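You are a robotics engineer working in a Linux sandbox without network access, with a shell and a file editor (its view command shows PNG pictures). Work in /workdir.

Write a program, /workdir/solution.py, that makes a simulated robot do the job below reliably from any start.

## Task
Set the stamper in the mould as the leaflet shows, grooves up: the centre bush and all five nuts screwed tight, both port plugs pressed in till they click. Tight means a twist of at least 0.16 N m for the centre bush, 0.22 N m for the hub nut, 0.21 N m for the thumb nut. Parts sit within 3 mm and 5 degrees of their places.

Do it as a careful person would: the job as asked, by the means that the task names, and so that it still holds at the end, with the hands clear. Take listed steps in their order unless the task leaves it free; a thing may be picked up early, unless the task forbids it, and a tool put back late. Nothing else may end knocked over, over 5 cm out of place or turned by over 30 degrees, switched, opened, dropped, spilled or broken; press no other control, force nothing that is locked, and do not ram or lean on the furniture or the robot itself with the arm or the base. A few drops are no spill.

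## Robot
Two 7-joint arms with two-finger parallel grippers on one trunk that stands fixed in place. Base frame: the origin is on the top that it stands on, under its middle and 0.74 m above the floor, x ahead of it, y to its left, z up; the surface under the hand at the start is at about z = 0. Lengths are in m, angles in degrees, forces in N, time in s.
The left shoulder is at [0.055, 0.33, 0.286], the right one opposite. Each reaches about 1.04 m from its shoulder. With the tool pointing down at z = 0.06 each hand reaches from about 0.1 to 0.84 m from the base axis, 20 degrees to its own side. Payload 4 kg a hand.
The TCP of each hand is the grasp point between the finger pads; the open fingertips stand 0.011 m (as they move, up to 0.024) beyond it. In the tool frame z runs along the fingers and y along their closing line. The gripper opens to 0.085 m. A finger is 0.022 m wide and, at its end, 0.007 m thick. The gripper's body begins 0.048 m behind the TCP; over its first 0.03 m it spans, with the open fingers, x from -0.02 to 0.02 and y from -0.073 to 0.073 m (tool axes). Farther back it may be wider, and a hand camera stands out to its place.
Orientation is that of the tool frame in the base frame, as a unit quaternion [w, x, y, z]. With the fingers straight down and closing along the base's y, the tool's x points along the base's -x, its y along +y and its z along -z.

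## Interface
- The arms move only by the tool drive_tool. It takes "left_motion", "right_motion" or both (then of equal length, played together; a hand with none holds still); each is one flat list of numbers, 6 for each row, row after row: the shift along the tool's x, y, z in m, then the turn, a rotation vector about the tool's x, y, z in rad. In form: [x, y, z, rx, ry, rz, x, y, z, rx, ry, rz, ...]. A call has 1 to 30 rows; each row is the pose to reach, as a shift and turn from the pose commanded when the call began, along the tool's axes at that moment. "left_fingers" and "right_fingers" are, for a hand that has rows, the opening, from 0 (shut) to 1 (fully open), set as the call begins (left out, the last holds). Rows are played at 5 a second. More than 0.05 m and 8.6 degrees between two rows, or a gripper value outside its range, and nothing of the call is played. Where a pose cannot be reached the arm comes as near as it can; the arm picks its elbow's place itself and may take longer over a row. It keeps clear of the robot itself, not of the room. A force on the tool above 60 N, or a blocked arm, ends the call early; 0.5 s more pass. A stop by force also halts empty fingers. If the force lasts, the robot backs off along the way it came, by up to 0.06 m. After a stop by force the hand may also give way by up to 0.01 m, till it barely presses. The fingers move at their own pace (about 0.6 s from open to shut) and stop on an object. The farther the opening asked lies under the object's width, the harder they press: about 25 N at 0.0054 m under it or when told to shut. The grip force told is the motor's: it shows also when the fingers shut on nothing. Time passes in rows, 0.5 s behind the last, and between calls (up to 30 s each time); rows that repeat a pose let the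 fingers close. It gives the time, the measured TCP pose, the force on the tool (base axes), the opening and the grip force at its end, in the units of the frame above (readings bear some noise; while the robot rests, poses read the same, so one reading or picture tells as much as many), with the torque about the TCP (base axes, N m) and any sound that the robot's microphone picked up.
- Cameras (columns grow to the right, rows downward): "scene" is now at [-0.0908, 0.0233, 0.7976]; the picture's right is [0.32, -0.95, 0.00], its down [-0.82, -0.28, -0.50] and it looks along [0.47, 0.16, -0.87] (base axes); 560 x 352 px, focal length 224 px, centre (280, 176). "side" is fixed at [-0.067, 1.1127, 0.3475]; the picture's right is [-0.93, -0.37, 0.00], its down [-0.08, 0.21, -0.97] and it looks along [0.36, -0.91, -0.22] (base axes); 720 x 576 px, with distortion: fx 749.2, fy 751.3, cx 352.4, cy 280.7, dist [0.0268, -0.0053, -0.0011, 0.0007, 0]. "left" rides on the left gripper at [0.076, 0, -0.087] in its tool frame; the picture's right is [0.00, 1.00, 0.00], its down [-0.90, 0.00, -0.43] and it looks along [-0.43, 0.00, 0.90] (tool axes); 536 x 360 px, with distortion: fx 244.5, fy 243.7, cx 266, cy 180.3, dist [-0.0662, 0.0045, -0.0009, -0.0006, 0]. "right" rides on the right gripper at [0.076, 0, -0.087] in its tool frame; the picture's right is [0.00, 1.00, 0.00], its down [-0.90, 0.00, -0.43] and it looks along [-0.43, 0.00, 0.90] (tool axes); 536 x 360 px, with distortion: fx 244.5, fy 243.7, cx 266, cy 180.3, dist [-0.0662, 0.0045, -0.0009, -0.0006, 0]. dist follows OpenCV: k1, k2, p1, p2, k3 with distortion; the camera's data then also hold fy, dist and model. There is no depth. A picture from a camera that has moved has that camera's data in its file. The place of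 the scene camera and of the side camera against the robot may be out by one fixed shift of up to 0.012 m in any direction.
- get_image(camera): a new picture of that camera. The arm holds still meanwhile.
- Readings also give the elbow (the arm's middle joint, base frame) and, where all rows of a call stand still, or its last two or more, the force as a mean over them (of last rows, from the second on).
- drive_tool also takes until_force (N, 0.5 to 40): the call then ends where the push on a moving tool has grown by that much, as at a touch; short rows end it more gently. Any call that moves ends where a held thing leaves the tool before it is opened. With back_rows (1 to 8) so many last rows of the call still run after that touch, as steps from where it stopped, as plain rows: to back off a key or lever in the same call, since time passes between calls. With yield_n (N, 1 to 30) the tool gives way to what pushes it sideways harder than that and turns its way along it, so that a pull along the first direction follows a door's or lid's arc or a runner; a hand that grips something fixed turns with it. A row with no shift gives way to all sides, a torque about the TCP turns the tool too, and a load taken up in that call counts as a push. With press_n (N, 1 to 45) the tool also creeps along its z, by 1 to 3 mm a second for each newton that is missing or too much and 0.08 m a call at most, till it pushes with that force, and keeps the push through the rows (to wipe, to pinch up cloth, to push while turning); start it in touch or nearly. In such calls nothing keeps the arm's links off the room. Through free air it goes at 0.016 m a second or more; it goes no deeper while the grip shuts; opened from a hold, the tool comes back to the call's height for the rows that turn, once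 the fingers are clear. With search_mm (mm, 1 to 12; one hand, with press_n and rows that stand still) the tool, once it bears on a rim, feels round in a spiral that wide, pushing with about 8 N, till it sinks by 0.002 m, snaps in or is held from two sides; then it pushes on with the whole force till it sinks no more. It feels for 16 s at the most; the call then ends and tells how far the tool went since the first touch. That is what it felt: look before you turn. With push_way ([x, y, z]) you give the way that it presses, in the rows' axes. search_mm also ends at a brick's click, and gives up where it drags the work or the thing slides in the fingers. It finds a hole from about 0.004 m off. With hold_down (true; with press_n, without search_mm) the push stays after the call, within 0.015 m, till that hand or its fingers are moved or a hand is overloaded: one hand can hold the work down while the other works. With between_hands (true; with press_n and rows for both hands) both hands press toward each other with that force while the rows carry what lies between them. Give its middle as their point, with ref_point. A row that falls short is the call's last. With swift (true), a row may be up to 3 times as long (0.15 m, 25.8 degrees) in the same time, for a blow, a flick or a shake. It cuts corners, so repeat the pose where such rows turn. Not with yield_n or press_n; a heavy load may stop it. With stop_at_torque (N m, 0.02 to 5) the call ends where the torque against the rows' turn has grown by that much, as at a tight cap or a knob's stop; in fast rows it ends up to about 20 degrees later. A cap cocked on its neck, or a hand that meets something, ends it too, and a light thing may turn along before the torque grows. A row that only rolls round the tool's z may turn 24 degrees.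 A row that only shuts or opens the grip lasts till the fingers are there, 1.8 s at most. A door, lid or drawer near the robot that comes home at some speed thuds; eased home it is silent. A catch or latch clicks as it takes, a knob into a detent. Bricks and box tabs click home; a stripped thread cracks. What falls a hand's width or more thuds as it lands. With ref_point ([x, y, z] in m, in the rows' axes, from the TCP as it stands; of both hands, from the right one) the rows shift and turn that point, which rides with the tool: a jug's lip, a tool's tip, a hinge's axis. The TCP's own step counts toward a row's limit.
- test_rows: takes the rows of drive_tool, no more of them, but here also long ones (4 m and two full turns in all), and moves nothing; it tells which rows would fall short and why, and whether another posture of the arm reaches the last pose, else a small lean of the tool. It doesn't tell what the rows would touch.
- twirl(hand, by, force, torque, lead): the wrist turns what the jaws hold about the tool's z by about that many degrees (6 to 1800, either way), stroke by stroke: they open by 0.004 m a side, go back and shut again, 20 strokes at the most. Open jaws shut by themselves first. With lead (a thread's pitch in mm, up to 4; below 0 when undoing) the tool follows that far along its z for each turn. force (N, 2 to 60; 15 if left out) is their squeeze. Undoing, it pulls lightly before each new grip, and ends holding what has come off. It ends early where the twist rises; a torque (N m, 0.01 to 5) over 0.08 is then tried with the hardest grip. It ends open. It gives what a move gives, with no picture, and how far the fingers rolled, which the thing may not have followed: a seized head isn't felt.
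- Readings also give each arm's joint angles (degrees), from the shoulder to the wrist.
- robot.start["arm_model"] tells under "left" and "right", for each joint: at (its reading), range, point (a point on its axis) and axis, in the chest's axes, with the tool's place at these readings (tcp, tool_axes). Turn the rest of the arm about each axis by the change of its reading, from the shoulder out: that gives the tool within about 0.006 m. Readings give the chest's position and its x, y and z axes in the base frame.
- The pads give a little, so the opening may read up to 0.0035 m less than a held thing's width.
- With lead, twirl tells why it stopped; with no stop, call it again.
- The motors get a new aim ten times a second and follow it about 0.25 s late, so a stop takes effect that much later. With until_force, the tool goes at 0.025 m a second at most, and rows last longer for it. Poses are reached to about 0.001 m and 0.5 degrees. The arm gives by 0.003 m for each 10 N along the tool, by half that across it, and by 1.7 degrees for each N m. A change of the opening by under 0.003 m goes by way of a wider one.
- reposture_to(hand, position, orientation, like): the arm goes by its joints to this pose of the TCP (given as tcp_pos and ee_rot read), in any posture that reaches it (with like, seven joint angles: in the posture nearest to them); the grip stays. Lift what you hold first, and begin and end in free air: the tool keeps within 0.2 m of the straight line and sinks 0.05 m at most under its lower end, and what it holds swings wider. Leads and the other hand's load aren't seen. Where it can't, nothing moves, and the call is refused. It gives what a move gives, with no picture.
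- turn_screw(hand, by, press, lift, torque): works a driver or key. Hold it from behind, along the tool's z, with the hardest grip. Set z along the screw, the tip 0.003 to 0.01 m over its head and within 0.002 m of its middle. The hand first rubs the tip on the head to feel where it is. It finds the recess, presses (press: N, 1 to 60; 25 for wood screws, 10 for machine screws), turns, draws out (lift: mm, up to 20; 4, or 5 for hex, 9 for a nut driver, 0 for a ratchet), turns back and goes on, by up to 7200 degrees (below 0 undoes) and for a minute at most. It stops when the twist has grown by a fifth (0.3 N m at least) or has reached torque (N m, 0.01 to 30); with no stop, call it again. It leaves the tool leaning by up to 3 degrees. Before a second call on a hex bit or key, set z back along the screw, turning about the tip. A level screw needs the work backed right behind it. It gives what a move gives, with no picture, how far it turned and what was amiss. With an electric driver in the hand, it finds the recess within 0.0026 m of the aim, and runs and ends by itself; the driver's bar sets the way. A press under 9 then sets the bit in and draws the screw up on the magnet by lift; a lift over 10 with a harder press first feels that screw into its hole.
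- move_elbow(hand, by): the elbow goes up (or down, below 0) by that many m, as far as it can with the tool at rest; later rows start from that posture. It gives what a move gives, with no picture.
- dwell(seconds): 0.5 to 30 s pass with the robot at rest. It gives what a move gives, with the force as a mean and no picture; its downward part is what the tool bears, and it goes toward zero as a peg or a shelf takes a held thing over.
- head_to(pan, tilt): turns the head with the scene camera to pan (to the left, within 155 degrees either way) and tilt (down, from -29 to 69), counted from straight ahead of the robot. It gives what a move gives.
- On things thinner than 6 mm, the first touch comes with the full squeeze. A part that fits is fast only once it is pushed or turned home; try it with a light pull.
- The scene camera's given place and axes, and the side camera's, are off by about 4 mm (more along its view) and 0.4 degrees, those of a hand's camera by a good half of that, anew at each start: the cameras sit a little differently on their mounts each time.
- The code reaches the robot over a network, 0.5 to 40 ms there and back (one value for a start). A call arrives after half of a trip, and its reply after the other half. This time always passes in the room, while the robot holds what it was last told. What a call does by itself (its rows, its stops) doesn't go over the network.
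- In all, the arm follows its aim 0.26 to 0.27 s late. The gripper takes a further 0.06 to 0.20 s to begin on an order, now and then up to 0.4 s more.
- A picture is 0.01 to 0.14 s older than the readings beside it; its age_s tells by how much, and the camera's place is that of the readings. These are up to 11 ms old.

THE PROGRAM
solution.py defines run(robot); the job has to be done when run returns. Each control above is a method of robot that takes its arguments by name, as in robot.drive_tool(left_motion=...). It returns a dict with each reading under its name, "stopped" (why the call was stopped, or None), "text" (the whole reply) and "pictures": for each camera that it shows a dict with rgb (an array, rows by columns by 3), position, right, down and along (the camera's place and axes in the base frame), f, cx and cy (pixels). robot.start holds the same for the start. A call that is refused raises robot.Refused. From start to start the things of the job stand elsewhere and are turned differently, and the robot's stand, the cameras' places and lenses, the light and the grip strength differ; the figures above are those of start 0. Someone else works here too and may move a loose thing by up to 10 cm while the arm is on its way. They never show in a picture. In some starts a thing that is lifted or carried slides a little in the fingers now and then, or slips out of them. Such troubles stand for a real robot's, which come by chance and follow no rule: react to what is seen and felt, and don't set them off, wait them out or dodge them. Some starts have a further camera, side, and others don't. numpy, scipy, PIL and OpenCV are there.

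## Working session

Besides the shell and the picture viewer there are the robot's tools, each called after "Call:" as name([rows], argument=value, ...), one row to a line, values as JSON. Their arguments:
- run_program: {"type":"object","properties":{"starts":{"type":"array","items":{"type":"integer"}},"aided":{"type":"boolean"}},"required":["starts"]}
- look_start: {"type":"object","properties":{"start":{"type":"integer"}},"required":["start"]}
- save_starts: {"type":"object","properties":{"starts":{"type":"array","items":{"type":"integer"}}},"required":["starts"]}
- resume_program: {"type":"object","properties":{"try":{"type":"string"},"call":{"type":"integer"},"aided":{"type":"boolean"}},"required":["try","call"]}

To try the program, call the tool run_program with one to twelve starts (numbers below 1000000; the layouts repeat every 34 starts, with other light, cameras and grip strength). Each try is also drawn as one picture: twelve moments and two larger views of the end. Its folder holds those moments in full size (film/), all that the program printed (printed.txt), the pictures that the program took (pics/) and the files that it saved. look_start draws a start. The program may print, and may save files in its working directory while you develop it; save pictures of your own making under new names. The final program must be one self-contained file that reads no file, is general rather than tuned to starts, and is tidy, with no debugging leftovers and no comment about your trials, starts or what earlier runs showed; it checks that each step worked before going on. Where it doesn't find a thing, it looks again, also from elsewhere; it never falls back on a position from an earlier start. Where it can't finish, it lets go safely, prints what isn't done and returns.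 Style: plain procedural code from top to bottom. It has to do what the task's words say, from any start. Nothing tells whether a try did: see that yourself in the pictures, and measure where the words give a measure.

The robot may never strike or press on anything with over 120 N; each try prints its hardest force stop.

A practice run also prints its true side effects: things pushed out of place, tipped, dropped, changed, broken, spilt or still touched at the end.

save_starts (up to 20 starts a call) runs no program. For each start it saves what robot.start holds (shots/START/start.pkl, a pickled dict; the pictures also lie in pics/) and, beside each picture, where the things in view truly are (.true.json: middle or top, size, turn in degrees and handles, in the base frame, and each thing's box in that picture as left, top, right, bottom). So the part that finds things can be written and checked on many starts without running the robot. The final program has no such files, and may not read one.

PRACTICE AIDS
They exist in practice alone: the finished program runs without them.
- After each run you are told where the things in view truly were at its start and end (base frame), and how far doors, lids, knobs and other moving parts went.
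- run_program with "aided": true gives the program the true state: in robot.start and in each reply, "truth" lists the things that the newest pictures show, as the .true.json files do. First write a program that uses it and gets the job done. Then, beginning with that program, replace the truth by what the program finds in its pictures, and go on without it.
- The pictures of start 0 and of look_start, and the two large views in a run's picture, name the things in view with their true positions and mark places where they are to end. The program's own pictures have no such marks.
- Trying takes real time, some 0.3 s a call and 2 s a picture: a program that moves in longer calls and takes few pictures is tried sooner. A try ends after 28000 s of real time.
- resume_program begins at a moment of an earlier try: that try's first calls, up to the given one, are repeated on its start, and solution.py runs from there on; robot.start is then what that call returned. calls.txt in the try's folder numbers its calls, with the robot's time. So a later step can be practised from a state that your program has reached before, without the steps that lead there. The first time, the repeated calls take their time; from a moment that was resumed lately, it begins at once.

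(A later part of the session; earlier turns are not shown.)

Call:
run_program(starts=[101,103,104,106,107,108], aided=true)

```text
start 101: the program ran to its end; ended at 599 s after 381 calls; force stops 0; side effects: none; picture: runs/034_start101/film.png
truly, at the start (base frame, m): guide pillar middle [0.212, 0.203, 0.053], turned 82.0 degrees; guide pillar middle [0.203, 0.143, 0.053], turned 82.0 degrees; nickel stamper middle [0.397, 0.187, 0.051], turned 117.0 degrees; centre pin middle [0.195, 0.084, 0.042], turned 82.0 degrees; clamp ring middle [0.442, -0.484, 0.031], turned -91.0 degrees; spacer sleeve middle [0.155, 0.16, 0.042], turned 82.0 degrees; spacer sleeve middle [0.148, 0.111, 0.042], turned 82.0 degrees; spacer sleeve middle [0.141, 0.061, 0.042], turned 82.0 degrees; spacer sleeve middle [0.135, 0.012, 0.042], turned 82.0 degrees; centre bush middle [0.187, 0.014, 0.053], turned 82.0 degrees; hub nut middle [0.255, -0.436, 0.033], turned -11.0 degrees; thumb nut middle [0.205, -0.406, 0.034], turned 90.0 degrees; thumb nut middle [0.205, -0.456, 0.034], turned 90.0 degrees; thumb nut middle [0.205, -0.506, 0.034], turned 90.0 degrees; thumb nut middle [0.204, -0.556, 0.034], turned 90.0 degrees; red port plug middle [0.359, -0.621, 0.017], turned 77.0 degrees
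truly, at the end (base frame, m): guide pillar middle [0.212, 0.203, 0.053], turned 82.0 degrees; guide pillar middle [0.203, 0.143, 0.053], turned 82.0 degrees; nickel stamper middle [0.397, 0.187, 0.051], turned 117.0 degrees; centre pin middle [0.195, 0.084, 0.042], turned 82.0 degrees; clamp ring middle [0.442, -0.484, 0.031], turned -91.0 degrees; spacer sleeve middle [0.155, 0.16, 0.042], turned 82.0 degrees; spacer sleeve middle [0.148, 0.111, 0.042], turned 82.0 degrees; spacer sleeve middle [0.141, 0.061, 0.042], turned 82.0 degrees; spacer sleeve middle [0.135, 0.012, 0.042], turned 82.0 degrees; centre bush middle [0.187, 0.014, 0.053], turned 82.0 degrees; hub nut middle [0.255, -0.436, 0.033], turned -11.0 degrees; thumb nut middle [0.205, -0.406, 0.034], turned 90.0 degrees; thumb nut middle [0.205, -0.456, 0.034], turned 90.0 degrees; thumb nut middle [0.205, -0.506, 0.034], turned 90.0 degrees; thumb nut middle [0.204, -0.556, 0.034], turned 90.0 degrees; red port plug middle [0.314, -0.035, 0.031], turned 148.0 degrees
The stamper is set.

start 103: the program ran to its end; ended at 591 s after 351 calls; force stops 0; side effects: none; picture: runs/034_start103/film.png
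truly, at the start (base frame, m): guide pillar middle [0.258, 0.482, 0.053], turned 81.0 degrees; guide pillar middle [0.249, 0.423, 0.053], turned 81.0 degrees; nickel stamper middle [0.421, 0.343, 0.051], turned 87.0 degrees; centre pin middle [0.239, 0.364, 0.042], turned 81.0 degrees; clamp ring middle [0.433, -0.243, 0.031], turned -90.0 degrees; spacer sleeve middle [0.201, 0.441, 0.042], turned 81.0 degrees; spacer sleeve middle [0.193, 0.392, 0.042], turned 81.0 degrees; spacer sleeve middle [0.185, 0.342, 0.042], turned 81.0 degrees; spacer sleeve middle [0.177, 0.293, 0.042], turned 81.0 degrees; centre bush middle [0.236, 0.283, 0.053], turned -11.0 degrees; hub nut middle [0.233, -0.234, 0.033], turned 85.0 degrees; thumb nut middle [0.186, -0.18, 0.034], turned 85.0 degrees; thumb nut middle [0.182, -0.229, 0.034], turned 85.0 degrees; thumb nut middle [0.177, -0.279, 0.034], turned 85.0 degrees; thumb nut middle [0.173, -0.329, 0.034], turned 85.0 degrees; red port plug middle [0.414, -0.421, 0.017], turned -57.0 degrees
truly, at the end (base frame, m): guide pillar middle [0.258, 0.482, 0.053], turned 81.0 degrees; guide pillar middle [0.249, 0.423, 0.053], turned 81.0 degrees; nickel stamper middle [0.421, 0.343, 0.051], turned 87.0 degrees; centre pin middle [0.239, 0.364, 0.042], turned 81.0 degrees; clamp ring middle [0.433, -0.243, 0.031], turned -90.0 degrees; spacer sleeve middle [0.201, 0.441, 0.042], turned 81.0 degrees; spacer sleeve middle [0.193, 0.392, 0.042], turned 81.0 degrees; spacer sleeve middle [0.185, 0.342, 0.042], turned 81.0 degrees; spacer sleeve middle [0.177, 0.293, 0.042], turned 81.0 degrees; centre bush middle [0.236, 0.283, 0.053], turned -11.0 degrees; hub nut middle [0.233, -0.234, 0.033], turned 85.0 degrees; thumb nut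 middle [0.186, -0.18, 0.034], turned 85.0 degrees; thumb nut middle [0.182, -0.229, 0.034], turned 85.0 degrees; thumb nut middle [0.177, -0.279, 0.034], turned 85.0 degrees; thumb nut middle [0.173, -0.329, 0.034], turned 85.0 degrees; red port plug middle [0.314, 0.165, 0.031], turned 118.0 degrees
The stamper is set.

start 104: the program ran to its end; ended at 723 s after 443 calls; force stops 0; side effects: none; picture: runs/034_start104/film.png
truly, at the start (base frame, m): guide pillar middle [0.202, 0.264, 0.053], turned 112.0 degrees; guide pillar middle [0.224, 0.208, 0.053], turned 112.0 degrees; nickel stamper middle [0.484, 0.18, 0.051], turned 86.0 degrees; centre pin middle [0.246, 0.152, 0.042], turned 112.0 degrees; clamp ring middle [0.476, -0.513, 0.031], turned -89.0 degrees; spacer sleeve middle [0.173, 0.199, 0.042], turned 112.0 degrees; spacer sleeve middle [0.192, 0.152, 0.042], turned 112.0 degrees; spacer sleeve middle [0.21, 0.106, 0.042], turned 112.0 degrees; spacer sleeve middle [0.229, 0.059, 0.042], turned 112.0 degrees; centre bush middle [0.273, 0.088, 0.053], turned 112.0 degrees; hub nut middle [0.292, -0.436, 0.033], turned 91.0 degrees; thumb nut middle [0.239, -0.387, 0.034], turned 91.0 degrees; thumb nut middle [0.24, -0.437, 0.034], turned 91.0 degrees; thumb nut middle [0.241, -0.487, 0.034], turned 91.0 degrees; thumb nut middle [0.242, -0.537, 0.034], turned 91.0 degrees; red port plug middle [0.414, -0.345, 0.017], turned -42.0 degrees
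truly, at the end (base frame, m): guide pillar middle [0.202, 0.264, 0.053], turned 112.0 degrees; guide pillar middle [0.224, 0.208, 0.053], turned 112.0 degrees; nickel stamper middle [0.484, 0.18, 0.051], turned 86.0 degrees; centre pin middle [0.246, 0.152, 0.042], turned 112.0 degrees; clamp ring middle [0.476, -0.513, 0.031], turned -89.0 degrees; spacer sleeve middle [0.173, 0.199, 0.042], turned 112.0 degrees; spacer sleeve middle [0.192, 0.152, 0.042], turned 112.0 degrees; spacer sleeve middle [0.21, 0.106, 0.042], turned 112.0 degrees; spacer sleeve middle [0.229, 0.059, 0.042], turned 112.0 degrees; centre bush middle [0.273, 0.088, 0.053], turned 112.0 degrees; hub nut middle [0.292, -0.436, 0.033], turned 91.0 degrees; thumb nut middle [0.239, -0.387, 0.034], turned 91.0 degrees; thumb nut middle [0.24, -0.437, 0.034], turned 91.0 degrees; thumb nut middle [0.241, -0.487, 0.034], turned 91.0 degrees; thumb nut middle [0.242, -0.537, 0.034], turned 91.0 degrees; red port plug middle [0.314, -0.035, 0.031], turned 61.0 degrees
The stamper is set.

start 106: the program ran to its end; ended at 795 s after 434 calls; force stops 0; side effects: none; picture: runs/034_start106/film.png
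truly, at the start (base frame, m): guide pillar middle [0.185, 0.176, 0.053], turned 104.0 degrees; guide pillar middle [0.199, 0.118, 0.053], turned 104.0 degrees; nickel stamper middle [0.421, 0.042, 0.051], turned 76.0 degrees; centre pin middle [0.214, 0.06, 0.042], turned 104.0 degrees; clamp ring middle [0.441, -0.616, 0.031], turned -90.0 degrees; spacer sleeve middle [0.148, 0.115, 0.042], turned 104.0 degrees; spacer sleeve middle [0.161, 0.067, 0.042], turned 104.0 degrees; spacer sleeve middle [0.173, 0.018, 0.042], turned 104.0 degrees; spacer sleeve middle [0.185, -0.03, 0.042], turned 104.0 degrees; centre bush middle [0.233, 0.01, 0.053], turned 85.0 degrees; hub nut middle [0.272, -0.605, 0.033], turned 120.0 degrees; thumb nut middle [0.207, -0.496, 0.034], turned 95.0 degrees; thumb nut middle [0.212, -0.546, 0.034], turned 95.0 degrees; thumb nut middle [0.216, -0.596, 0.034], turned 95.0 degrees; thumb nut middle [0.22, -0.646, 0.034], turned 95.0 degrees; red port plug middle [0.195, -0.307, 0.017], turned 13.0 degrees
truly, at the end (base frame, m): guide pillar middle [0.185, 0.176, 0.053], turned 104.0 degrees; guide pillar middle [0.199, 0.118, 0.053], turned 104.0 degrees; nickel stamper middle [0.421, 0.042, 0.051], turned 76.0 degrees; centre pin middle [0.214, 0.06, 0.042], turned 104.0 degrees; clamp ring middle [0.441, -0.616, 0.031], turned -90.0 degrees; spacer sleeve middle [0.148, 0.115, 0.042], turned 104.0 degrees; spacer sleeve middle [0.161, 0.067, 0.042], turned 104.0 degrees; spacer sleeve middle [0.173, 0.018, 0.042], turned 104.0 degrees; spacer sleeve middle [0.185, -0.03, 0.042], turned 104.0 degrees; centre bush middle [0.233, 0.01, 0.053], turned 85.0 degrees; hub nut middle [0.272, -0.605, 0.033], turned 120.0 degrees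; thumb nut middle [0.207, -0.496, 0.034], turned 95.0 degrees; thumb nut middle [0.212, -0.546, 0.034], turned 95.0 degrees; thumb nut middle [0.216, -0.596, 0.034], turned 95.0 degrees; thumb nut middle [0.22, -0.646, 0.034], turned 95.0 degrees; red port plug middle [0.314, -0.135, 0.031], turned 81.0 degrees
The stamper is set.

start 107: the program ran to its end; ended at 886 s after 540 calls; force stops 0; side effects: none; picture: runs/034_start107/film.png
truly, at the start (base frame, m): guide pillar middle [0.28, 0.5, 0.053], turned 82.0 degrees; guide pillar middle [0.272, 0.44, 0.053], turned 82.0 degrees; nickel stamper middle [0.471, 0.432, 0.051], turned 93.0 degrees; centre pin middle [0.264, 0.381, 0.042], turned 82.0 degrees; clamp ring middle [0.448, -0.21, 0.031], turned -87.0 degrees; spacer sleeve middle [0.224, 0.457, 0.042], turned 82.0 degrees; spacer sleeve middle [0.217, 0.408, 0.042], turned 82.0 degrees; spacer sleeve middle [0.21, 0.358, 0.042], turned 82.0 degrees; spacer sleeve middle [0.203, 0.308, 0.042], turned 82.0 degrees; centre bush middle [0.256, 0.311, 0.053], turned 82.0 degrees; hub nut middle [0.241, -0.361, 0.033], turned 58.0 degrees; thumb nut middle [0.232, -0.151, 0.034], turned 93.0 degrees; thumb nut middle [0.235, -0.201, 0.034], turned 93.0 degrees; thumb nut middle [0.237, -0.251, 0.034], turned 93.0 degrees; thumb nut middle [0.24, -0.3, 0.034], turned 93.0 degrees; red port plug middle [0.189, -0.154, 0.017], turned -129.0 degrees
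truly, at the end (base frame, m): guide pillar middle [0.28, 0.5, 0.053], turned 82.0 degrees; guide pillar middle [0.272, 0.44, 0.053], turned 82.0 degrees; nickel stamper middle [0.471, 0.432, 0.051], turned 93.0 degrees; centre pin middle [0.264, 0.381, 0.042], turned 82.0 degrees; clamp ring middle [0.448, -0.21, 0.031], turned -87.0 degrees; spacer sleeve middle [0.224, 0.457, 0.042], turned 82.0 degrees; spacer sleeve middle [0.217, 0.408, 0.042], turned 82.0 degrees; spacer sleeve middle [0.21, 0.358, 0.042], turned 82.0 degrees; spacer sleeve middle [0.203, 0.308, 0.042], turned 82.0 degrees; centre bush middle [0.256, 0.311, 0.053], turned 82.0 degrees; hub nut middle [0.241, -0.361, 0.033], turned 58.0 degrees; thumb nut middle [0.232, -0.151, 0.034], turned 93.0 degrees; thumb nut middle [0.235, -0.201, 0.034], turned 93.0 degrees; thumb nut middle [0.237, -0.251, 0.034], turned 93.0 degrees; thumb nut middle [0.24, -0.3, 0.034], turned 93.0 degrees; red port plug middle [0.789, 0.457, 0.011], turned 172.0 degrees
The stamper is set.

start 108: the program ran to its end; ended at 674 s after 410 calls; force stops 0; side effects: none; picture: runs/034_start108/film.png
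truly, at the start (base frame, m): guide pillar middle [0.245, 0.617, 0.053], turned 76.0 degrees; guide pillar middle [0.231, 0.558, 0.053], turned 76.0 degrees; nickel stamper middle [0.446, 0.587, 0.051], turned 100.0 degrees; centre pin middle [0.217, 0.5, 0.042], turned 76.0 degrees; clamp ring middle [0.406, -0.068, 0.031], turned -94.0 degrees; spacer sleeve middle [0.185, 0.58, 0.042], turned 76.0 degrees; spacer sleeve middle [0.173, 0.531, 0.042], turned 76.0 degrees; spacer sleeve middle [0.162, 0.483, 0.042], turned 76.0 degrees; spacer sleeve middle [0.15, 0.434, 0.042], turned 76.0 degrees; centre bush middle [0.203, 0.432, 0.053], turned 76.0 degrees; hub nut middle [0.179, -0.021, 0.033], turned 99.0 degrees; thumb nut middle [0.12, 0.021, 0.034], turned 99.0 degrees; thumb nut middle [0.127, -0.029, 0.034], turned 99.0 degrees; thumb nut middle [0.135, -0.078, 0.034], turned 99.0 degrees; thumb nut middle [0.142, -0.128, 0.034], turned 99.0 degrees; red port plug middle [0.141, -0.254, 0.017], turned 139.0 degrees
truly, at the end (base frame, m): guide pillar middle [0.245, 0.617, 0.053], turned 76.0 degrees; guide pillar middle [0.231, 0.558, 0.053], turned 76.0 degrees; nickel stamper middle [0.446, 0.587, 0.051], turned 100.0 degrees; centre pin middle [0.217, 0.5, 0.042], turned 76.0 degrees; clamp ring middle [0.406, -0.068, 0.031], turned -94.0 degrees; spacer sleeve middle [0.185, 0.58, 0.042], turned 76.0 degrees; spacer sleeve middle [0.173, 0.531, 0.042], turned 76.0 degrees; spacer sleeve middle [0.162, 0.483, 0.042], turned 76.0 degrees; spacer sleeve middle [0.15, 0.434, 0.042], turned 76.0 degrees; centre bush middle [0.203, 0.432, 0.053], turned 76.0 degrees; hub nut middle [0.179, -0.021, 0.033], turned 99.0 degrees; thumb nut middle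 [0.12, 0.021, 0.034], turned 99.0 degrees; thumb nut middle [0.127, -0.029, 0.034], turned 99.0 degrees; thumb nut middle [0.135, -0.078, 0.034], turned 99.0 degrees; thumb nut middle [0.142, -0.128, 0.034], turned 99.0 degrees; red port plug middle [0.314, 0.365, 0.031], turned 168.0 degrees
The stamper is set.
```

```bash
cd /workdir; for d in runs/034_*; do echo "== $d"; grep -E "DROP|FAILED|drag|pick_up ->|press_home ->|examine ->" $d/printed.txt | cut -c1-150 | head -40; done
```

```text
== runs/034_start101
== runs/034_start103
== runs/034_start104
== runs/034_start106
== runs/034_start107
== runs/034_start108
```

```bash
cd /workdir; ls runs/034_start107; cat dev/F; for d in runs/034_*; do echo "== $d"; grep -hE "DROP|FAILED|drag|pick_up ->|press_home ->|examine ->" $d/log* | cut -c1-130 | head -40; done
```

```text
calls.txt
film
film.png
log.txt
pics
printed.txt
rd.txt
solution.py
v0011.pkl
v0016.pkl
v0019.pkl
v0030.pkl
v0035.pkl
v0038.pkl
v0041.pkl
v0044.pkl
v0047.pkl
v0050.pkl
v0053.pkl
v0056.pkl
v0059.pkl
v0062.pkl
v0073.pkl
v0076.pkl
v0079.pkl
v0082.pkl
v0085.pkl
v0088.pkl
v0094.pkl
v0097.pkl
v0107.pkl
v0110.pkl
v0113.pkl
v0116.pkl
v0120.pkl
v0124.pkl
v0141.pkl
v0144.pkl
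v0147.pkl
v0150.pkl
v0153.pkl
v0156.pkl
v0159.pkl
v0169.pkl
v0172.pkl
v0175.pkl
v0185.pkl
v0188.pkl
v0191.pkl
v0203.pkl
v0206.pkl
v0209.pkl
v0219.pkl
v0222.pkl
v0225.pkl
v0235.pkl
v0238.pkl
v0241.pkl
v0253.pkl
v0256.pkl
v0259.pkl
v0269.pkl
v0272.pkl
v0275.pkl
v0278.pkl
v0281.pkl
v0284.pkl
v0287.pkl
v0290.pkl
v0293.pkl
v0296.pkl
v0299.pkl
v0302.pkl
v0305.pkl
v0308.pkl
v0311.pkl
v0314.pkl
v0317.pkl
v0320.pkl
v0323.pkl
v0326.pkl
v0329.pkl
v0332.pkl
v0335.pkl
v0338.pkl
v0343.pkl
v0346.pkl
v0356.pkl
v0359.pkl
v0364.pkl
v0369.pkl
v0373.pkl
v0378.pkl
v0381.pkl
v0387.pkl
v0390.pkl
v0395.pkl
v0398.pkl
v0401.pkl
v0406.pkl
v0412.pkl
v0415.pkl
v0422.pkl
v0433.pkl
v0436.pkl
v0439.pkl
v0444.pkl
v0450.pkl
v0459.pkl
v0465.pkl
v0469.pkl
v0475.pkl
v0491.pkl
v0494.pkl
v0497.pkl
v0500.pkl
v0503.pkl
v0506.pkl
v0509.pkl
v0512.pkl
v0516.pkl
v0520.pkl
v0527.pkl
#!/usr/bin/env python3
# dev/F run: steps that failed, or took more than n attempts
import sys,subprocess,glob,os
n=int((sys.argv+[99])[2]); drops=0
for r in sorted(glob.glob(f'/workdir/runs/{sys.argv[1]}*')):
    t=subprocess.run(['/workdir/dev/B',os.path.basename(r),'0','99999','999'],capture_output=True,text=True).stdout; drops+=t.count('DROP')+t.count('SLIP')
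    for s in t.split('\n==')[1:]:
        if 'FAILED' in s or 'REFUSED' in s or s.count('\n')>n: print(r.split('start')[1],'\n'.join(l[:230] for l in s.split('\n')[:12]))
    if 'Traceback' in open(r+'/log.txt').read(): print(r,'TRACEBACK')
print(drops,'drops')
== runs/034_start101
 172  259  examine -> False None
 196  281  examine -> True c=[ 279.9 -662.6   11.2] tilt 91/90 err=[0.9 0.4 0.2]
 210  292  pick_up -> True p=[ 266.8 -669.7   57.4] F=[ 0.4 -1.   0. ] M=[ 2.  2. -3.] gap=21.3 g=27.1
 248  318  examine -> True c=[299.7  53.5  11.5] tilt 92/90 err=[ 0.7 -0.5  0.5]
 262  329  pick_up -> True p=[308.7  46.4  55.4] F=[-0.3 -0.7 -0.4] M=[ 0.  0. -1.] gap=21.7 g=26.5
 282  344  examine -> True c=[478.8  50.2  11.2] tilt 91/90 err=[0.8 0.2 0.2]
 295  356  pick_up -> True p=[487.4  43.1  56.5] F=[-0.3  0.4  0.4] M=[ 2.  0. -1.] gap=21.6 g=26.4
 315  373  examine -> True c=[299.1  49.5  11.7] tilt 92/90 err=[0.1 0.5 0.7]
 330  381  pick_up -> True p=[316.9  34.3  57.5] F=[ 0.3  0.  -0.5] M=[-3. -2.  2.] gap=22.1 g=27.3
 369  407  press_home -> True clicks 1
 385  420  examine -> True c=[ 143.4 -414.1   17.1] tilt 1
 404  433  pick_up -> True p=[ 141.2 -430.4   69.7] F=[0.  0.4 0.4] M=[0. 2. 0.] gap=21.7 g=26.7
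 445  460  examine -> True c=[300.3  52.7  11.7] tilt 92
 463  474  pick_up -> True p=[309.7  44.2  56.1] F=[-0.6  0.  -0.3] M=[-1. -2. -2.] gap=22.3 g=26.3
 483  488  examine -> True c=[478.7  50.   11.1] tilt 90
 496  498  pick_up -> True p=[487.2  43.6  55.6] F=[ 0.5 -0.2  0.1] M=[ 3. -1. -2.] gap=21.7 g=27.3
 517  513  examine -> True c=[299.2  50.9  11.4] tilt 91
 536  522  pick_up -> True p=[320.   35.   58.1] F=[0.  0.7 0. ] M=[ 2. -3. -3.] gap=21.5 g=26.8
 589  559  press_home -> True clicks 2
== runs/034_start103
 173  279  examine -> True c=[ 414.4 -420.2   17.1] tilt 1/0 err=[0.4 0.8 0.1]
 185  286  pick_up -> True p=[ 428.4 -428.    69.9] F=[-0.1 -0.8 -0.2] M=[-3.  0. -2.] gap=21.5 g=33.3
 217  305 DROP WALL red plug
 248  324  examine -> True c=[ 703.6 -443.6   11.1] tilt 88/90 err=[0.6 0.4 0.1]
 265  333  pick_up -> True p=[ 701.6 -466.5   58.3] F=[ 0.3 -0.7  0.3] M=[1. 1. 0.] gap=21.5 g=34.1
 302  357  press_home -> True clicks 1
 318  367  examine -> True c=[ 316.7 -449.1   17.1] tilt 1
 336  378  pick_up -> True p=[ 330.3 -457.5   70.7] F=[-0.7 -0.1  0.2] M=[0. 3. 0.] gap=21.9 g=33.8
 372  404 DROP WALL blue plug
 399  423  examine -> True c=[ 784.3 -470.2   12.3] tilt 63
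 408  429  pick_up -> True p=[ 766.4 -470.    67.1] F=[0.4 0.  0.1] M=[-1.  0.  0.] gap=20.0 g=33.8
 464  468  examine -> True c=[ 572.4 -328.6   11.1] tilt 90
 492  489  pick_up -> True p=[ 561.  -331.8   56. ] F=[ 0.3 -0.9  0. ] M=[-2.  1.  2.] gap=34.0 g=33.8
 533  515  examine -> True c=[ 559.9 -390.4   11.2] tilt 89
 551  525  pick_up -> True p=[ 548.2 -411.9   58.8] F=[-0.4  0.1  0.7] M=[ 3.  1. -1.] gap=21.8 g=33.6
 585  547  press_home -> True clicks 2
== runs/034_start104
 189  266  examine -> True c=[ 414.9 -344.6   17.1] tilt 1/0 err=[0.9 0.4 0.1]
 220  288  pick_up -> True p=[ 420.5 -360.9   69.1] F=[ 0.6  0.5 -0.8] M=[-1. -1.  1.] gap=21.8 g=20.6
 258  311  examine -> True c=[377.8  47.1  11.5] tilt 91/90 err=[ 0.8 -0.9  0.5]
 275  325  pick_up -> True p=[390.4  36.6  57. ] F=[ 0.4 -0.8  0.2] M=[-3.  0.  2.] gap=21.5 g=20.4
 301  345  examine -> True c=[179.9 -23.7  11.3] tilt 91/90 err=[ 0.9 -0.7  0.3]
 315  357  pick_up -> True p=[198.9 -25.1  58.6] F=[-0.5 -0.7  0. ] M=[ 2. -1. -2.] gap=22.1 g=20.7
 337  375  examine -> True c=[380.6  49.9  11. ] tilt 89/90 err=[ 0.6 -0.1  0. ]
 359  387  pick_up -> True p=[401.2  51.4  58.4] F=[0.1 0.2 0.6] M=[-2.  0. -4.] gap=21.5 g=20.8
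 395  410  press_home -> True clicks 1
 416  423  examine -> True c=[ 173.9 -486.    17. ] tilt 1
 432  440  pick_up -> True p=[ 190.6 -487.2   71.5] F=[ 0.6  0.1 -1.1] M=[ 0. -1.  3.] gap=21.2 g=21.2
 466  463  examine -> True c=[380.9  52.4  11.4] tilt 91
 480  472  pick_up -> True p=[377.6  55.6  59. ] F=[ 0.1  0.3 -0.2] M=[ 0.  0. -2.] gap=22.1 g=21.0
 506  487 DROP WALL blue plug
 530  504  examine -> True c=[ 790.2 -711.6   11.9] tilt 93
 530  504 drag c=[ 790.2 -711.6   11.9] tilt 93
 542  512  drag -> True
 546  517  examine -> True c=[ 787.4 -708.5   11. ] tilt 89
 546  518 drag c=[ 787.4 -708.5   11. ] tilt 89
 558  527  drag -> True
 564  533  examine -> True c=[ 788.  -708.6   11.4] tilt 91
 564  534 drag c=[ 788.  -708.6   11.4] tilt 91
 576  541  drag -> True
 580  547  examine -> True c=[ 787.3 -709.    11.5] tilt 92
 580  547 drag c=[ 787.3 -709.    11.5] tilt 92
 590  552  drag -> True
 594  558  examine -> True c=[ 775.  -706.4   11. ] tilt 90
 611  573  pick_up -> True p=[ 765.5 -705.9   56.3] F=[ 0.7  0.2 -0.1] M=[ 2.  1. -2.] gap=34.2 g=20.6
 646  598  examine -> True c=[279.2 331.1  11.1] tilt 90
 676  615  pick_up -> True p=[294.9 346.9  55.2] F=[0.8 0.3 0.3] M=[ 0. -2.  3.] gap=21.8 g=20.7
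 715  641  press_home -> True clicks 2
== runs/034_start106
 154  278  examine -> True c=[ 194.1 -307.1   17.1] tilt 1/0 err=[-0.9 -0.1  0.1]
 164  284  pick_up -> True p=[ 200.6 -291.9   73.2] F=[-0.2  0.4 -0.4] M=[ 1.  1. -1.] gap=22.5 g=37.0
 221  327  examine -> True c=[585.6  69.   11. ] tilt 89/90 err=[-0.4  0.   0. ]
 232  333  pick_up -> True p=[591.2  87.7  58.8] F=[ 0.2  0.4 -1. ] M=[-2. -1.  0.] gap=21.9 g=36.4
 247  343 DROP WALL red plug
 287  368  examine -> True c=[771.4 153.9  11. ] tilt 90/90 err=[-0.6 -0.1  0. ]
 325  395  pick_up -> True p=[762.8 152.6  55.9] F=[ 0.6 -0.7 -0.3] M=[-1.  2.  0.] gap=34.2 g=37.0
 366  425  examine -> True c=[257.1 288.4  11.6] tilt 91/90 err=[-0.9  0.4  0.6]
 390  439  pick_up -> True p=[279.7 289.4  56.6] F=[-0.1 -0.3 -0.2] M=[ 0.  0. -4.] gap=21.7 g=36.9
 425  462  press_home -> True clicks 1
 442  474  examine -> True c=[ 144.1 -477.8   17. ] tilt 0
 476  499  pick_up -> True p=[ 157.5 -468.5   71.2] F=[1.1 0.3 0.3] M=[-2.  0.  3.] gap=21.6 g=36.2
 522  530  examine -> True c=[582.3  70.   11.1] tilt 90
 533  536  pick_up -> True p=[586.8  86.7  58.3] F=[ 0.1 -0.1 -0.8] M=[ 3. -1.  0.] gap=21.8 g=36.3
 549  547 DROP WALL blue plug
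 584  571  examine -> True c=[706.2 277.6  11. ] tilt 90
 603  587  pick_up -> True p=[701.1 283.9  61.5] F=[ 0.7  0.4 -0.3] M=[-2.  0. -2.] gap=21.8 g=36.9
 668  632  examine -> True c=[706.3 276.9  11.2] tilt 91
 696  654  pick_up -> True p=[701.3 295.7  58.6] F=[ 0.2 -1.2  0.2] M=[ 1.  1. -3.] gap=22.1 g=37.1
 729  678  examine -> True c=[337.4 190.8  11. ] tilt 89
 740  685  pick_up -> True p=[354.2 204.3  57.1] F=[-0.2 -0.9 -0.8] M=[-3.  1.  3.] gap=21.3 g=36.9
 791  724  press_home -> True clicks 2
== runs/034_start107
 171  294  examine -> True c=[ 188.9 -155.3   17.1] tilt 1/0 err=[-0.1 -1.3  0.1]
 171  322 drag c=[ 188.9 -155.3   17.1] tilt 1/0 err=[-0.1 -1.3  0.1]
 212  342  drag -> True
 221  350  examine -> True c=[ 165.2 -153.3   11. ] tilt 90/90 err=[ 0.2 -1.3  0. ]
 232  356  pick_up -> True p=[ 151.3 -153.8   56.8] F=[ 0.1  0.6 -0.2] M=[-2.  3. -1.] gap=21.5 g=43.9
 262  377 DROP WALL red plug
 290  399  examine -> True c=[790.2 451.3  11.3] tilt 91/90 err=[ 3.2 -1.7  0.3]
 290  399 drag c=[790.2 451.3  11.3] tilt 91/90 err=[ 3.2 -1.7  0.3]
 304  411  drag -> True
 308  417  examine -> True c=[791.6 451.6  11.1] tilt 90/90 err=[ 2.6 -1.4  0.1]
 308  417 drag c=[791.6 451.6  11.1] tilt 90/90 err=[ 2.6 -1.4  0.1]
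 321  427  drag -> True
 325  432  examine -> True c=[789.7 451.2  11.2] tilt 84/90 err=[ 1.7 -1.8  0.2]
 325  433 drag c=[789.7 451.2  11.2] tilt 84/90 err=[ 1.7 -1.8  0.2]
 338  442  drag -> True
 351  451  examine -> True c=[788.1 453.4  11.2] tilt 85/90 err=[ 2.1 -1.6  0.2]
 351  451 drag c=[788.1 453.4  11.2] tilt 85/90 err=[ 2.1 -1.6  0.2]
 363  460  drag -> True
 367  467  examine -> True c=[787.5 453.3  11. ] tilt 90/90 err=[ 3.5 -1.7  0. ]
 367  468 drag c=[787.5 453.3  11. ] tilt 90/90 err=[ 3.5 -1.7  0. ]
 380  476  drag -> True
 384  482  examine -> True c=[787.6 454.7  11.2] tilt 86/90 err=[ 1.6 -1.3  0.2]
 384  483 drag c=[787.6 454.7  11.2] tilt 86/90 err=[ 1.6 -1.3  0.2]
 396  490  drag -> True
 409  501  examine -> True c=[789.1 456.   11.1] tilt 88/90 err=[ 3.1 -1.   0.1]
 409  501 drag c=[789.1 456.   11.1] tilt 88/90 err=[ 3.1 -1.   0.1]
 420  508  drag -> True
 424  514  examine -> True c=[786.7 455.7  11.1] tilt 89/90 err=[ 1.7 -1.3  0.1]
 430  520  examine -> False None
 654  667  examine -> False None
 692  703  examine -> False None
 692  703 FAILED the red plug is nowhere within sight and reach
 729  729  examine -> True c=[ 181.2 -229.2   17. ] tilt 1
 745  741  pick_up -> True p=[ 194.6 -225.6   72.6] F=[-0.3 -0.8  1.2] M=[-1.  0.  1.] gap=21.8 g=43.4
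 785  775 DROP WALL blue plug
 826  805  examine -> True c=[757.2 459.5  11.3] tilt 91
 838  816  pick_up -> True p=[752.  475.7  63.1] F=[ 0.2  0.3 -0.9] M=[2. 2. 3.] gap=21.0 g=43.3
 876  848  press_home -> True clicks 1
== runs/034_start108
 156  244  examine -> True c=[ 141.  -255.4   17.4] tilt 178/180 err=[-0.  -1.4  0.4]
 173  269  pick_up -> True p=[ 155.5 -250.3   58.2] F=[ 0.7  0.5 -0.5] M=[ 2. -1. -2.] gap=21.7 g=24.9
 218  295  examine -> True c=[ 501.3 -234.5   11.2] tilt 91/90 err=[ 0.3 -0.5  0.2]
 241  307  pick_up -> True p=[ 498.4 -235.6   57.7] F=[-0.3 -0.7  0. ] M=[ 2.  0. -1.] gap=22.1 g=25.0
 269  323 DROP WALL red plug
 305  344  examine -> False None
 347  376  examine -> True c=[694.4 714.7  11.5] tilt 90/90 err=[-0.6 -0.3  0.5]
 360  385  pick_up -> True p=[679.1 728.3  60.9] F=[-0.1  0.  -0.3] M=[-1. -1.  1.] gap=21.6 g=24.9
 391  410  press_home -> True clicks 1
 406  420  examine -> True c=[ 306.9 -275.1   17.1] tilt 1
 421  434  pick_up -> True p=[ 323.9 -269.7   71.2] F=[0.8 0.4 0.7] M=[0. 0. 1.] gap=21.5 g=25.2
 449  453  examine -> True c=[ 520.7 -330.8   11.7] tilt 89
 473  465  pick_up -> True p=[ 507.4 -326.8   58.6] F=[ 0.4 -0.9 -0.8] M=[-1.  0.  2.] gap=21.9 g=24.6
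 493  478 DROP WALL blue plug
 535  505  examine -> True c=[ 736.2 -216.6   11.4] tilt 89
 554  523  pick_up -> True p=[ 727.9 -217.    62.3] F=[-0.4  1.2 -0.8] M=[-4. -1.  1.] gap=21.8 g=25.2
 587  549  examine -> True c=[ 374.6 -218.4   11.1] tilt 90
 603  564  pick_up -> True p=[ 373.4 -203.8   57.3] F=[-0.2  0.3 -0.2] M=[2. 0. 0.] gap=22.0 g=25.1
 624  579  examine -> True c=[ 539.7 -332.5   11. ] tilt 90
 636  586  pick_up -> True p=[ 528.9 -310.6   57.5] F=[ 0.4  0.5 -0.3] M=[-1.  9. -2.] gap=21.9 g=24.8
 667  609  press_home -> True clicks 2
```

```bash
cd /workdir; dev/T 034_start107 290 365 rd 210 70; dev/T 034_start104 530 592 rd 210 60
```

```text
158 290.9 drive_ l travel<go_to_best p [736.1,465.3,107.0] F [-0.2,-0.8,0.5] M [0.02,0.02,-0.01] gap 85.0 J [-6,50,22,76,-47,43,-116] 
161 297.4 drive_ l travel<go_to_best p [773.4,448.6,70.1] F [-0.2,-0.4,0.1] M [0.01,0.02,-0.01] gap 0.2 J [-6,58,23,67,-53,48,-133] 
162 300.3 drive_ l lower<drag p [772.3,449.3,42.2] F [-1.1,-0.4,1.2] M [0.01,0.0,-0.01] gap 0.2 J [-7,60,22,68,-54,45,-131] stopped in (left hand): TOUCH
163 301.5 drive_ l drag p [772.6,449.3,42.1] F [-3.9,-0.2,5.9] M [0.0,-0.04,-0.03] gap 0.2 J [-7,60,21,68,-55,45,-130] 
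165 302.9 drive_ l glide<drag p [773.8,456.0,43.2] F [-2.1,-2.6,6.8] M [-0.1,-0.03,-0.06] gap 0.2 J [-8,60,21,68,-55,46,-130] 
166 304.2 drive_ l glide<rise p [772.7,458.0,77.6] F [-0.7,0.3,0.3] M [-0.02,-0.01,-0.02] gap 0.2 J [-7,57,23,67,-52,49,-133] 
168 305.9 drive_ l travel<go_to_best p [738.1,465.7,107.2] F [0.1,1.4,0.8] M [0.01,0.01,0.01] gap 85.3 J [-5,50,23,76,-47,44,-116] 
171 307.2 drive_ l travel<go_to_best p [738.4,466.5,106.7] F [0.3,-0.4,0.2] M [0.0,0.0,0.02] gap 85.3 J [-5,50,23,76,-47,44,-116] 
174 308.5 drive_ l travel<go_to_best p [739.1,466.4,107.2] F [-0.5,-0.7,-0.3] M [0.0,0.02,0.0] gap 85.3 J [-5,50,23,76,-47,44,-116] 
177 314.8 drive_ l travel<go_to_best p [773.5,450.5,70.0] F [-0.2,0.0,0.5] M [0.04,0.01,-0.02] gap 0.1 J [-6,58,23,67,-53,48,-133] 
178 317.5 drive_ l lower<drag p [773.0,449.8,41.8] F [-0.4,-0.6,0.7] M [-0.02,0.01,-0.01] gap 0.1 J [-7,60,22,68,-54,45,-131] stopped in (left hand): TOUCH
179 318.6 drive_ l drag p [773.0,449.8,41.8] F [-3.4,-1.4,5.3] M [0.01,-0.02,-0.02] gap 0.1 J [-7,60,22,68,-54,45,-131] 
181 320.0 drive_ l glide<drag p [774.2,457.9,42.6] F [-2.7,-2.1,6.8] M [-0.09,-0.02,0.0] gap 0.1 J [-8,60,22,67,-54,46,-130] 
182 321.3 drive_ l glide<rise p [772.4,460.4,76.9] F [0.2,-0.2,-0.5] M [-0.01,0.02,-0.02] gap 0.1 J [-7,57,23,66,-52,49,-133] 
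184 323.0 drive_ l travel<go_to_best p [740.6,465.4,106.7] F [-0.6,-0.4,-0.5] M [0.0,-0.01,-0.02] gap 84.9 J [-5,50,23,75,-46,44,-117] 
187 324.3 drive_ l travel<go_to_best p [740.7,466.9,106.8] F [0.8,0.0,0.7] M [0.01,0.0,0.03] gap 84.9 J [-5,50,23,75,-46,44,-117] 
190 325.6 drive_ l travel<go_to_best p [740.8,466.8,106.9] F [-0.1,0.1,-0.3] M [-0.03,0.02,0.0] gap 84.9 J [-5,50,23,75,-46,44,-117] 
193 331.7 drive_ l travel<go_to_best p [769.8,445.0,70.4] F [0.3,0.4,-0.3] M [0.02,-0.02,0.0] gap 0.1 J [-6,57,23,68,-53,47,-133] 
194 334.6 drive_ l lower<drag p [769.5,443.3,41.0] F [0.8,-1.2,1.0] M [0.0,-0.03,0.02] gap 0.1 J [-6,59,21,69,-54,44,-130] stopped in (left hand): TOUCH
195 335.8 drive_ l drag p [769.6,443.3,40.9] F [-3.3,0.2,6.9] M [0.0,-0.05,-0.05] gap 0.1 J [-7,59,21,70,-55,44,-130] 
197 337.1 drive_ l glide<drag p [772.0,433.1,42.1] F [-3.1,-0.2,7.0] M [-0.01,-0.01,-0.03] gap 0.1 J [-6,59,21,70,-55,44,-131] 
198 338.5 drive_ l glide<rise p [772.3,432.6,76.7] F [0.3,-0.9,0.7] M [-0.03,0.0,0.04] gap 0.1 J [-5,56,23,69,-52,47,-134] 
200 343.8 drive_ l park<go_to_best p [-12.5,743.4,253.6] F [-0.3,-0.1,-0.5] M [-0.02,0.02,-0.03] gap 0.1 J [-80,19,28,96,-9,68,10] 
202 349.0 drive_ l travel<go_to_best p [738.1,466.8,103.8] F [0.8,1.0,-0.1] M [0.0,-0.04,0.03] gap 84.7 J [-5,50,23,75,-46,44,-117] 
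205 350.3 drive_ l travel<go_to_best p [737.6,466.6,106.0] F [-0.2,0.6,0.4] M [0.01,0.01,0.0] gap 84.7 J [-5,50,23,76,-46,44,-118] 
208 351.7 drive_ l travel<go_to_best p [737.6,466.6,105.8] F [0.1,-0.1,0.4] M [-0.03,0.04,0.01] gap 84.7 J [-5,50,23,76,-46,44,-118] 
211 357.2 drive_ l travel<go_to_best p [768.7,452.2,70.0] F [0.1,0.3,0.6] M [0.02,0.03,0.01] gap 0.0 J [-4,56,24,68,-46,44,-122] 
212 359.8 drive_ l lower<drag p [769.7,453.4,42.1] F [0.2,-0.4,0.2] M [0.0,0.0,0.0] gap 0.0 J [-4,59,22,69,-47,42,-120] stopped in (left hand): TOUCH
213 360.9 drive_ l drag p [770.0,453.4,42.1] F [-1.9,-1.2,6.6] M [-0.01,-0.02,0.0] gap 0.0 J [-4,59,22,69,-48,41,-119] 
215 362.3 drive_ l glide<drag p [770.8,462.3,41.8] F [-0.7,-1.2,7.3] M [-0.07,-0.07,-0.02] gap 0.0 J [-5,59,22,68,-48,42,-119] 
216 363.7 drive_ l glide<rise p [769.0,462.2,76.1] F [-0.6,0.1,0.9] M [-0.01,0.01,0.03] gap 0.0 J [-4,56,24,68,-46,46,-121] 
218 364.9 drive_ l travel<go_to_best p [736.6,468.4,108.4] F [0.9,0.1,0.1] M [-0.03,-0.03,0.0] gap 85.2 J [-6,50,22,76,-46,44,-116] 
313 530.0 drive_ r travel<go_to_best p [737.0,-724.8,106.4] F [0.2,1.1,0.3] M [-0.03,0.0,-0.03] gap 85.2 J [-35,68,11,34,-33,67,-117] 
316 535.7 drive_ r travel<go_to_best p [767.9,-722.5,69.4] F [0.1,-1.1,0.4] M [0.0,-0.03,0.0] gap 0.0 J [-30,70,16,34,-33,59,-134] 
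317 538.4 drive_ r lower<drag p [769.1,-722.7,42.1] F [0.4,-0.3,0.0] M [0.0,-0.03,0.02] gap 0.0 J [-30,72,16,35,-34,56,-133] stopped in (right hand): TOUCH
318 539.5 drive_ r drag p [769.6,-723.6,42.1] F [-1.1,0.9,5.6] M [0.02,-0.05,-0.02] gap 0.0 J [-30,72,15,35,-34,56,-132] 
320 541.1 drive_ r glide<drag p [770.4,-736.2,42.9] F [-1.6,-1.7,4.8] M [0.04,-0.01,-0.04] gap 0.0 J [-31,74,16,30,-34,59,-134] 
321 542.4 drive_ r glide<rise p [771.4,-733.9,77.0] F [0.1,0.0,-0.6] M [0.02,0.0,0.01] gap 0.0 J [-31,73,17,27,-33,63,-136] 
323 543.8 drive_ r travel<go_to_best p [735.2,-711.2,107.6] F [1.2,0.3,0.7] M [0.02,-0.02,0.01] gap 85.1 J [-30,61,15,48,-33,55,-130] 
326 545.0 drive_ r travel<go_to_best p [736.0,-710.8,107.8] F [0.5,-0.5,0.1] M [0.0,-0.02,0.03] gap 85.1 J [-30,61,15,48,-33,55,-130] 
329 546.5 drive_ r travel<go_to_best p [737.5,-725.0,107.9] F [-0.1,-0.4,-0.9] M [-0.02,-0.04,-0.03] gap 85.1 J [-35,68,12,32,-32,68,-118] 
332 552.4 drive_ r travel<go_to_best p [769.6,-715.9,70.7] F [0.0,-0.7,0.9] M [0.0,0.03,0.0] gap 0.1 J [-30,70,16,34,-32,60,-135] 
333 555.2 drive_ r lower<drag p [769.4,-714.8,42.1] F [-0.2,-0.3,1.0] M [-0.02,-0.01,-0.02] gap 0.1 J [-29,72,16,35,-33,56,-134] stopped in (right hand): TOUCH
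334 556.3 drive_ r drag p [770.0,-714.7,42.1] F [-1.5,1.2,5.8] M [0.02,-0.04,0.0] gap 0.1 J [-29,72,15,36,-33,56,-134] 
336 557.6 drive_ r glide<drag p [768.8,-706.5,41.9] F [-2.3,-0.6,4.9] M [-0.05,0.0,-0.02] gap 0.1 J [-28,71,15,39,-33,54,-133] 
337 558.9 drive_ r glide<rise p [767.8,-704.4,76.6] F [-0.3,0.2,-0.6] M [0.01,-0.02,0.01] gap 0.1 J [-28,68,16,37,-32,58,-135] 
339 560.9 drive_ r travel<go_to_best p [732.8,-708.1,106.8] F [-0.1,-0.5,0.0] M [0.01,0.01,-0.01] gap 84.9 J [-30,61,14,50,-33,54,-129] 
342 562.9 drive_ r travel<go_to_best p [732.9,-708.3,107.1] F [0.4,-0.5,-0.6] M [0.03,0.01,0.0] gap 84.9 J [-30,61,14,49,-33,54,-129] 
345 564.4 drive_ r travel<go_to_best p [735.3,-722.8,107.9] F [0.1,0.9,-0.5] M [0.02,0.06,-0.01] gap 84.9 J [-35,67,11,34,-32,67,-118] 
348 569.5 drive_ r travel<go_to_best p [771.4,-716.7,71.7] F [-0.2,0.2,0.2] M [-0.03,-0.01,0.0] gap 0.0 J [-30,71,16,33,-32,60,-136] 
349 572.4 drive_ r lower<drag p [770.6,-714.7,42.7] F [-0.2,0.1,1.2] M [0.01,-0.03,0.0] gap 0.0 J [-29,72,15,35,-32,56,-134] stopped in (right hand): TOUCH
350 573.5 drive_ r drag p [771.0,-714.7,42.7] F [-2.3,1.2,4.6] M [0.05,0.02,0.02] gap 0.0 J [-29,72,15,36,-33,56,-134] 
352 574.8 drive_ r glide<drag p [768.8,-706.5,42.0] F [-1.3,-0.5,4.9] M [-0.03,-0.05,0.01] gap 0.0 J [-28,70,15,39,-33,54,-133] 
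353 576.1 drive_ r glide<rise p [768.9,-705.7,76.6] F [-0.2,0.5,-1.3] M [-0.02,-0.01,-0.02] gap 0.0 J [-28,68,16,37,-32,58,-135] 
355 577.4 drive_ r travel<go_to_best p [733.0,-708.4,107.3] F [-0.4,0.0,0.4] M [0.01,-0.02,-0.01] gap 84.9 J [-30,61,14,50,-33,54,-130] 
358 578.6 drive_ r travel<go_to_best p [733.1,-708.3,106.8] F [-0.4,0.3,0.1] M [-0.01,0.0,0.04] gap 84.9 J [-30,61,14,49,-33,54,-130] 
361 580.0 drive_ r travel<go_to_best p [735.1,-722.4,107.4] F [-0.4,1.2,0.9] M [0.01,0.01,-0.02] gap 84.9 J [-35,67,10,34,-32,67,-118] 
364 583.4 drive_ r travel<go_to_best p [774.8,-724.5,72.8] F [-0.3,0.4,0.2] M [0.0,0.01,0.04] gap 0.0 J [-31,72,15,28,-32,62,-137] 
365 586.2 drive_ r lower<drag p [774.1,-724.9,44.9] F [-0.4,-0.6,0.9] M [0.02,-0.03,0.03] gap 0.0 J [-31,74,15,30,-32,59,-135] stopped in (right hand): TOUCH
366 587.4 drive_ r drag p [773.8,-725.0,44.7] F [-2.1,0.8,5.0] M [0.04,0.03,-0.02] gap 0.0 J [-31,74,15,30,-32,59,-135] 
368 589.1 drive_ r glide<drag p [756.9,-728.3,41.5] F [-1.0,-0.5,2.6] M [0.05,0.01,0.01] gap 0.0 J [-31,71,14,37,-32,56,-132] 
369 590.4 drive_ r glide<rise p [757.7,-727.8,81.5] F [0.5,0.8,0.1] M [0.02,-0.04,0.0] gap 0.0 J [-31,69,15,35,-32,60,-134] 
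371 591.6 drive_ r travel<go_to_best p [733.2,-708.5,107.2] F [-0.4,1.0,0.3] M [-0.01,0.02,0.02] gap 84.7 J [-30,61,14,49,-32,54,-130] 
```

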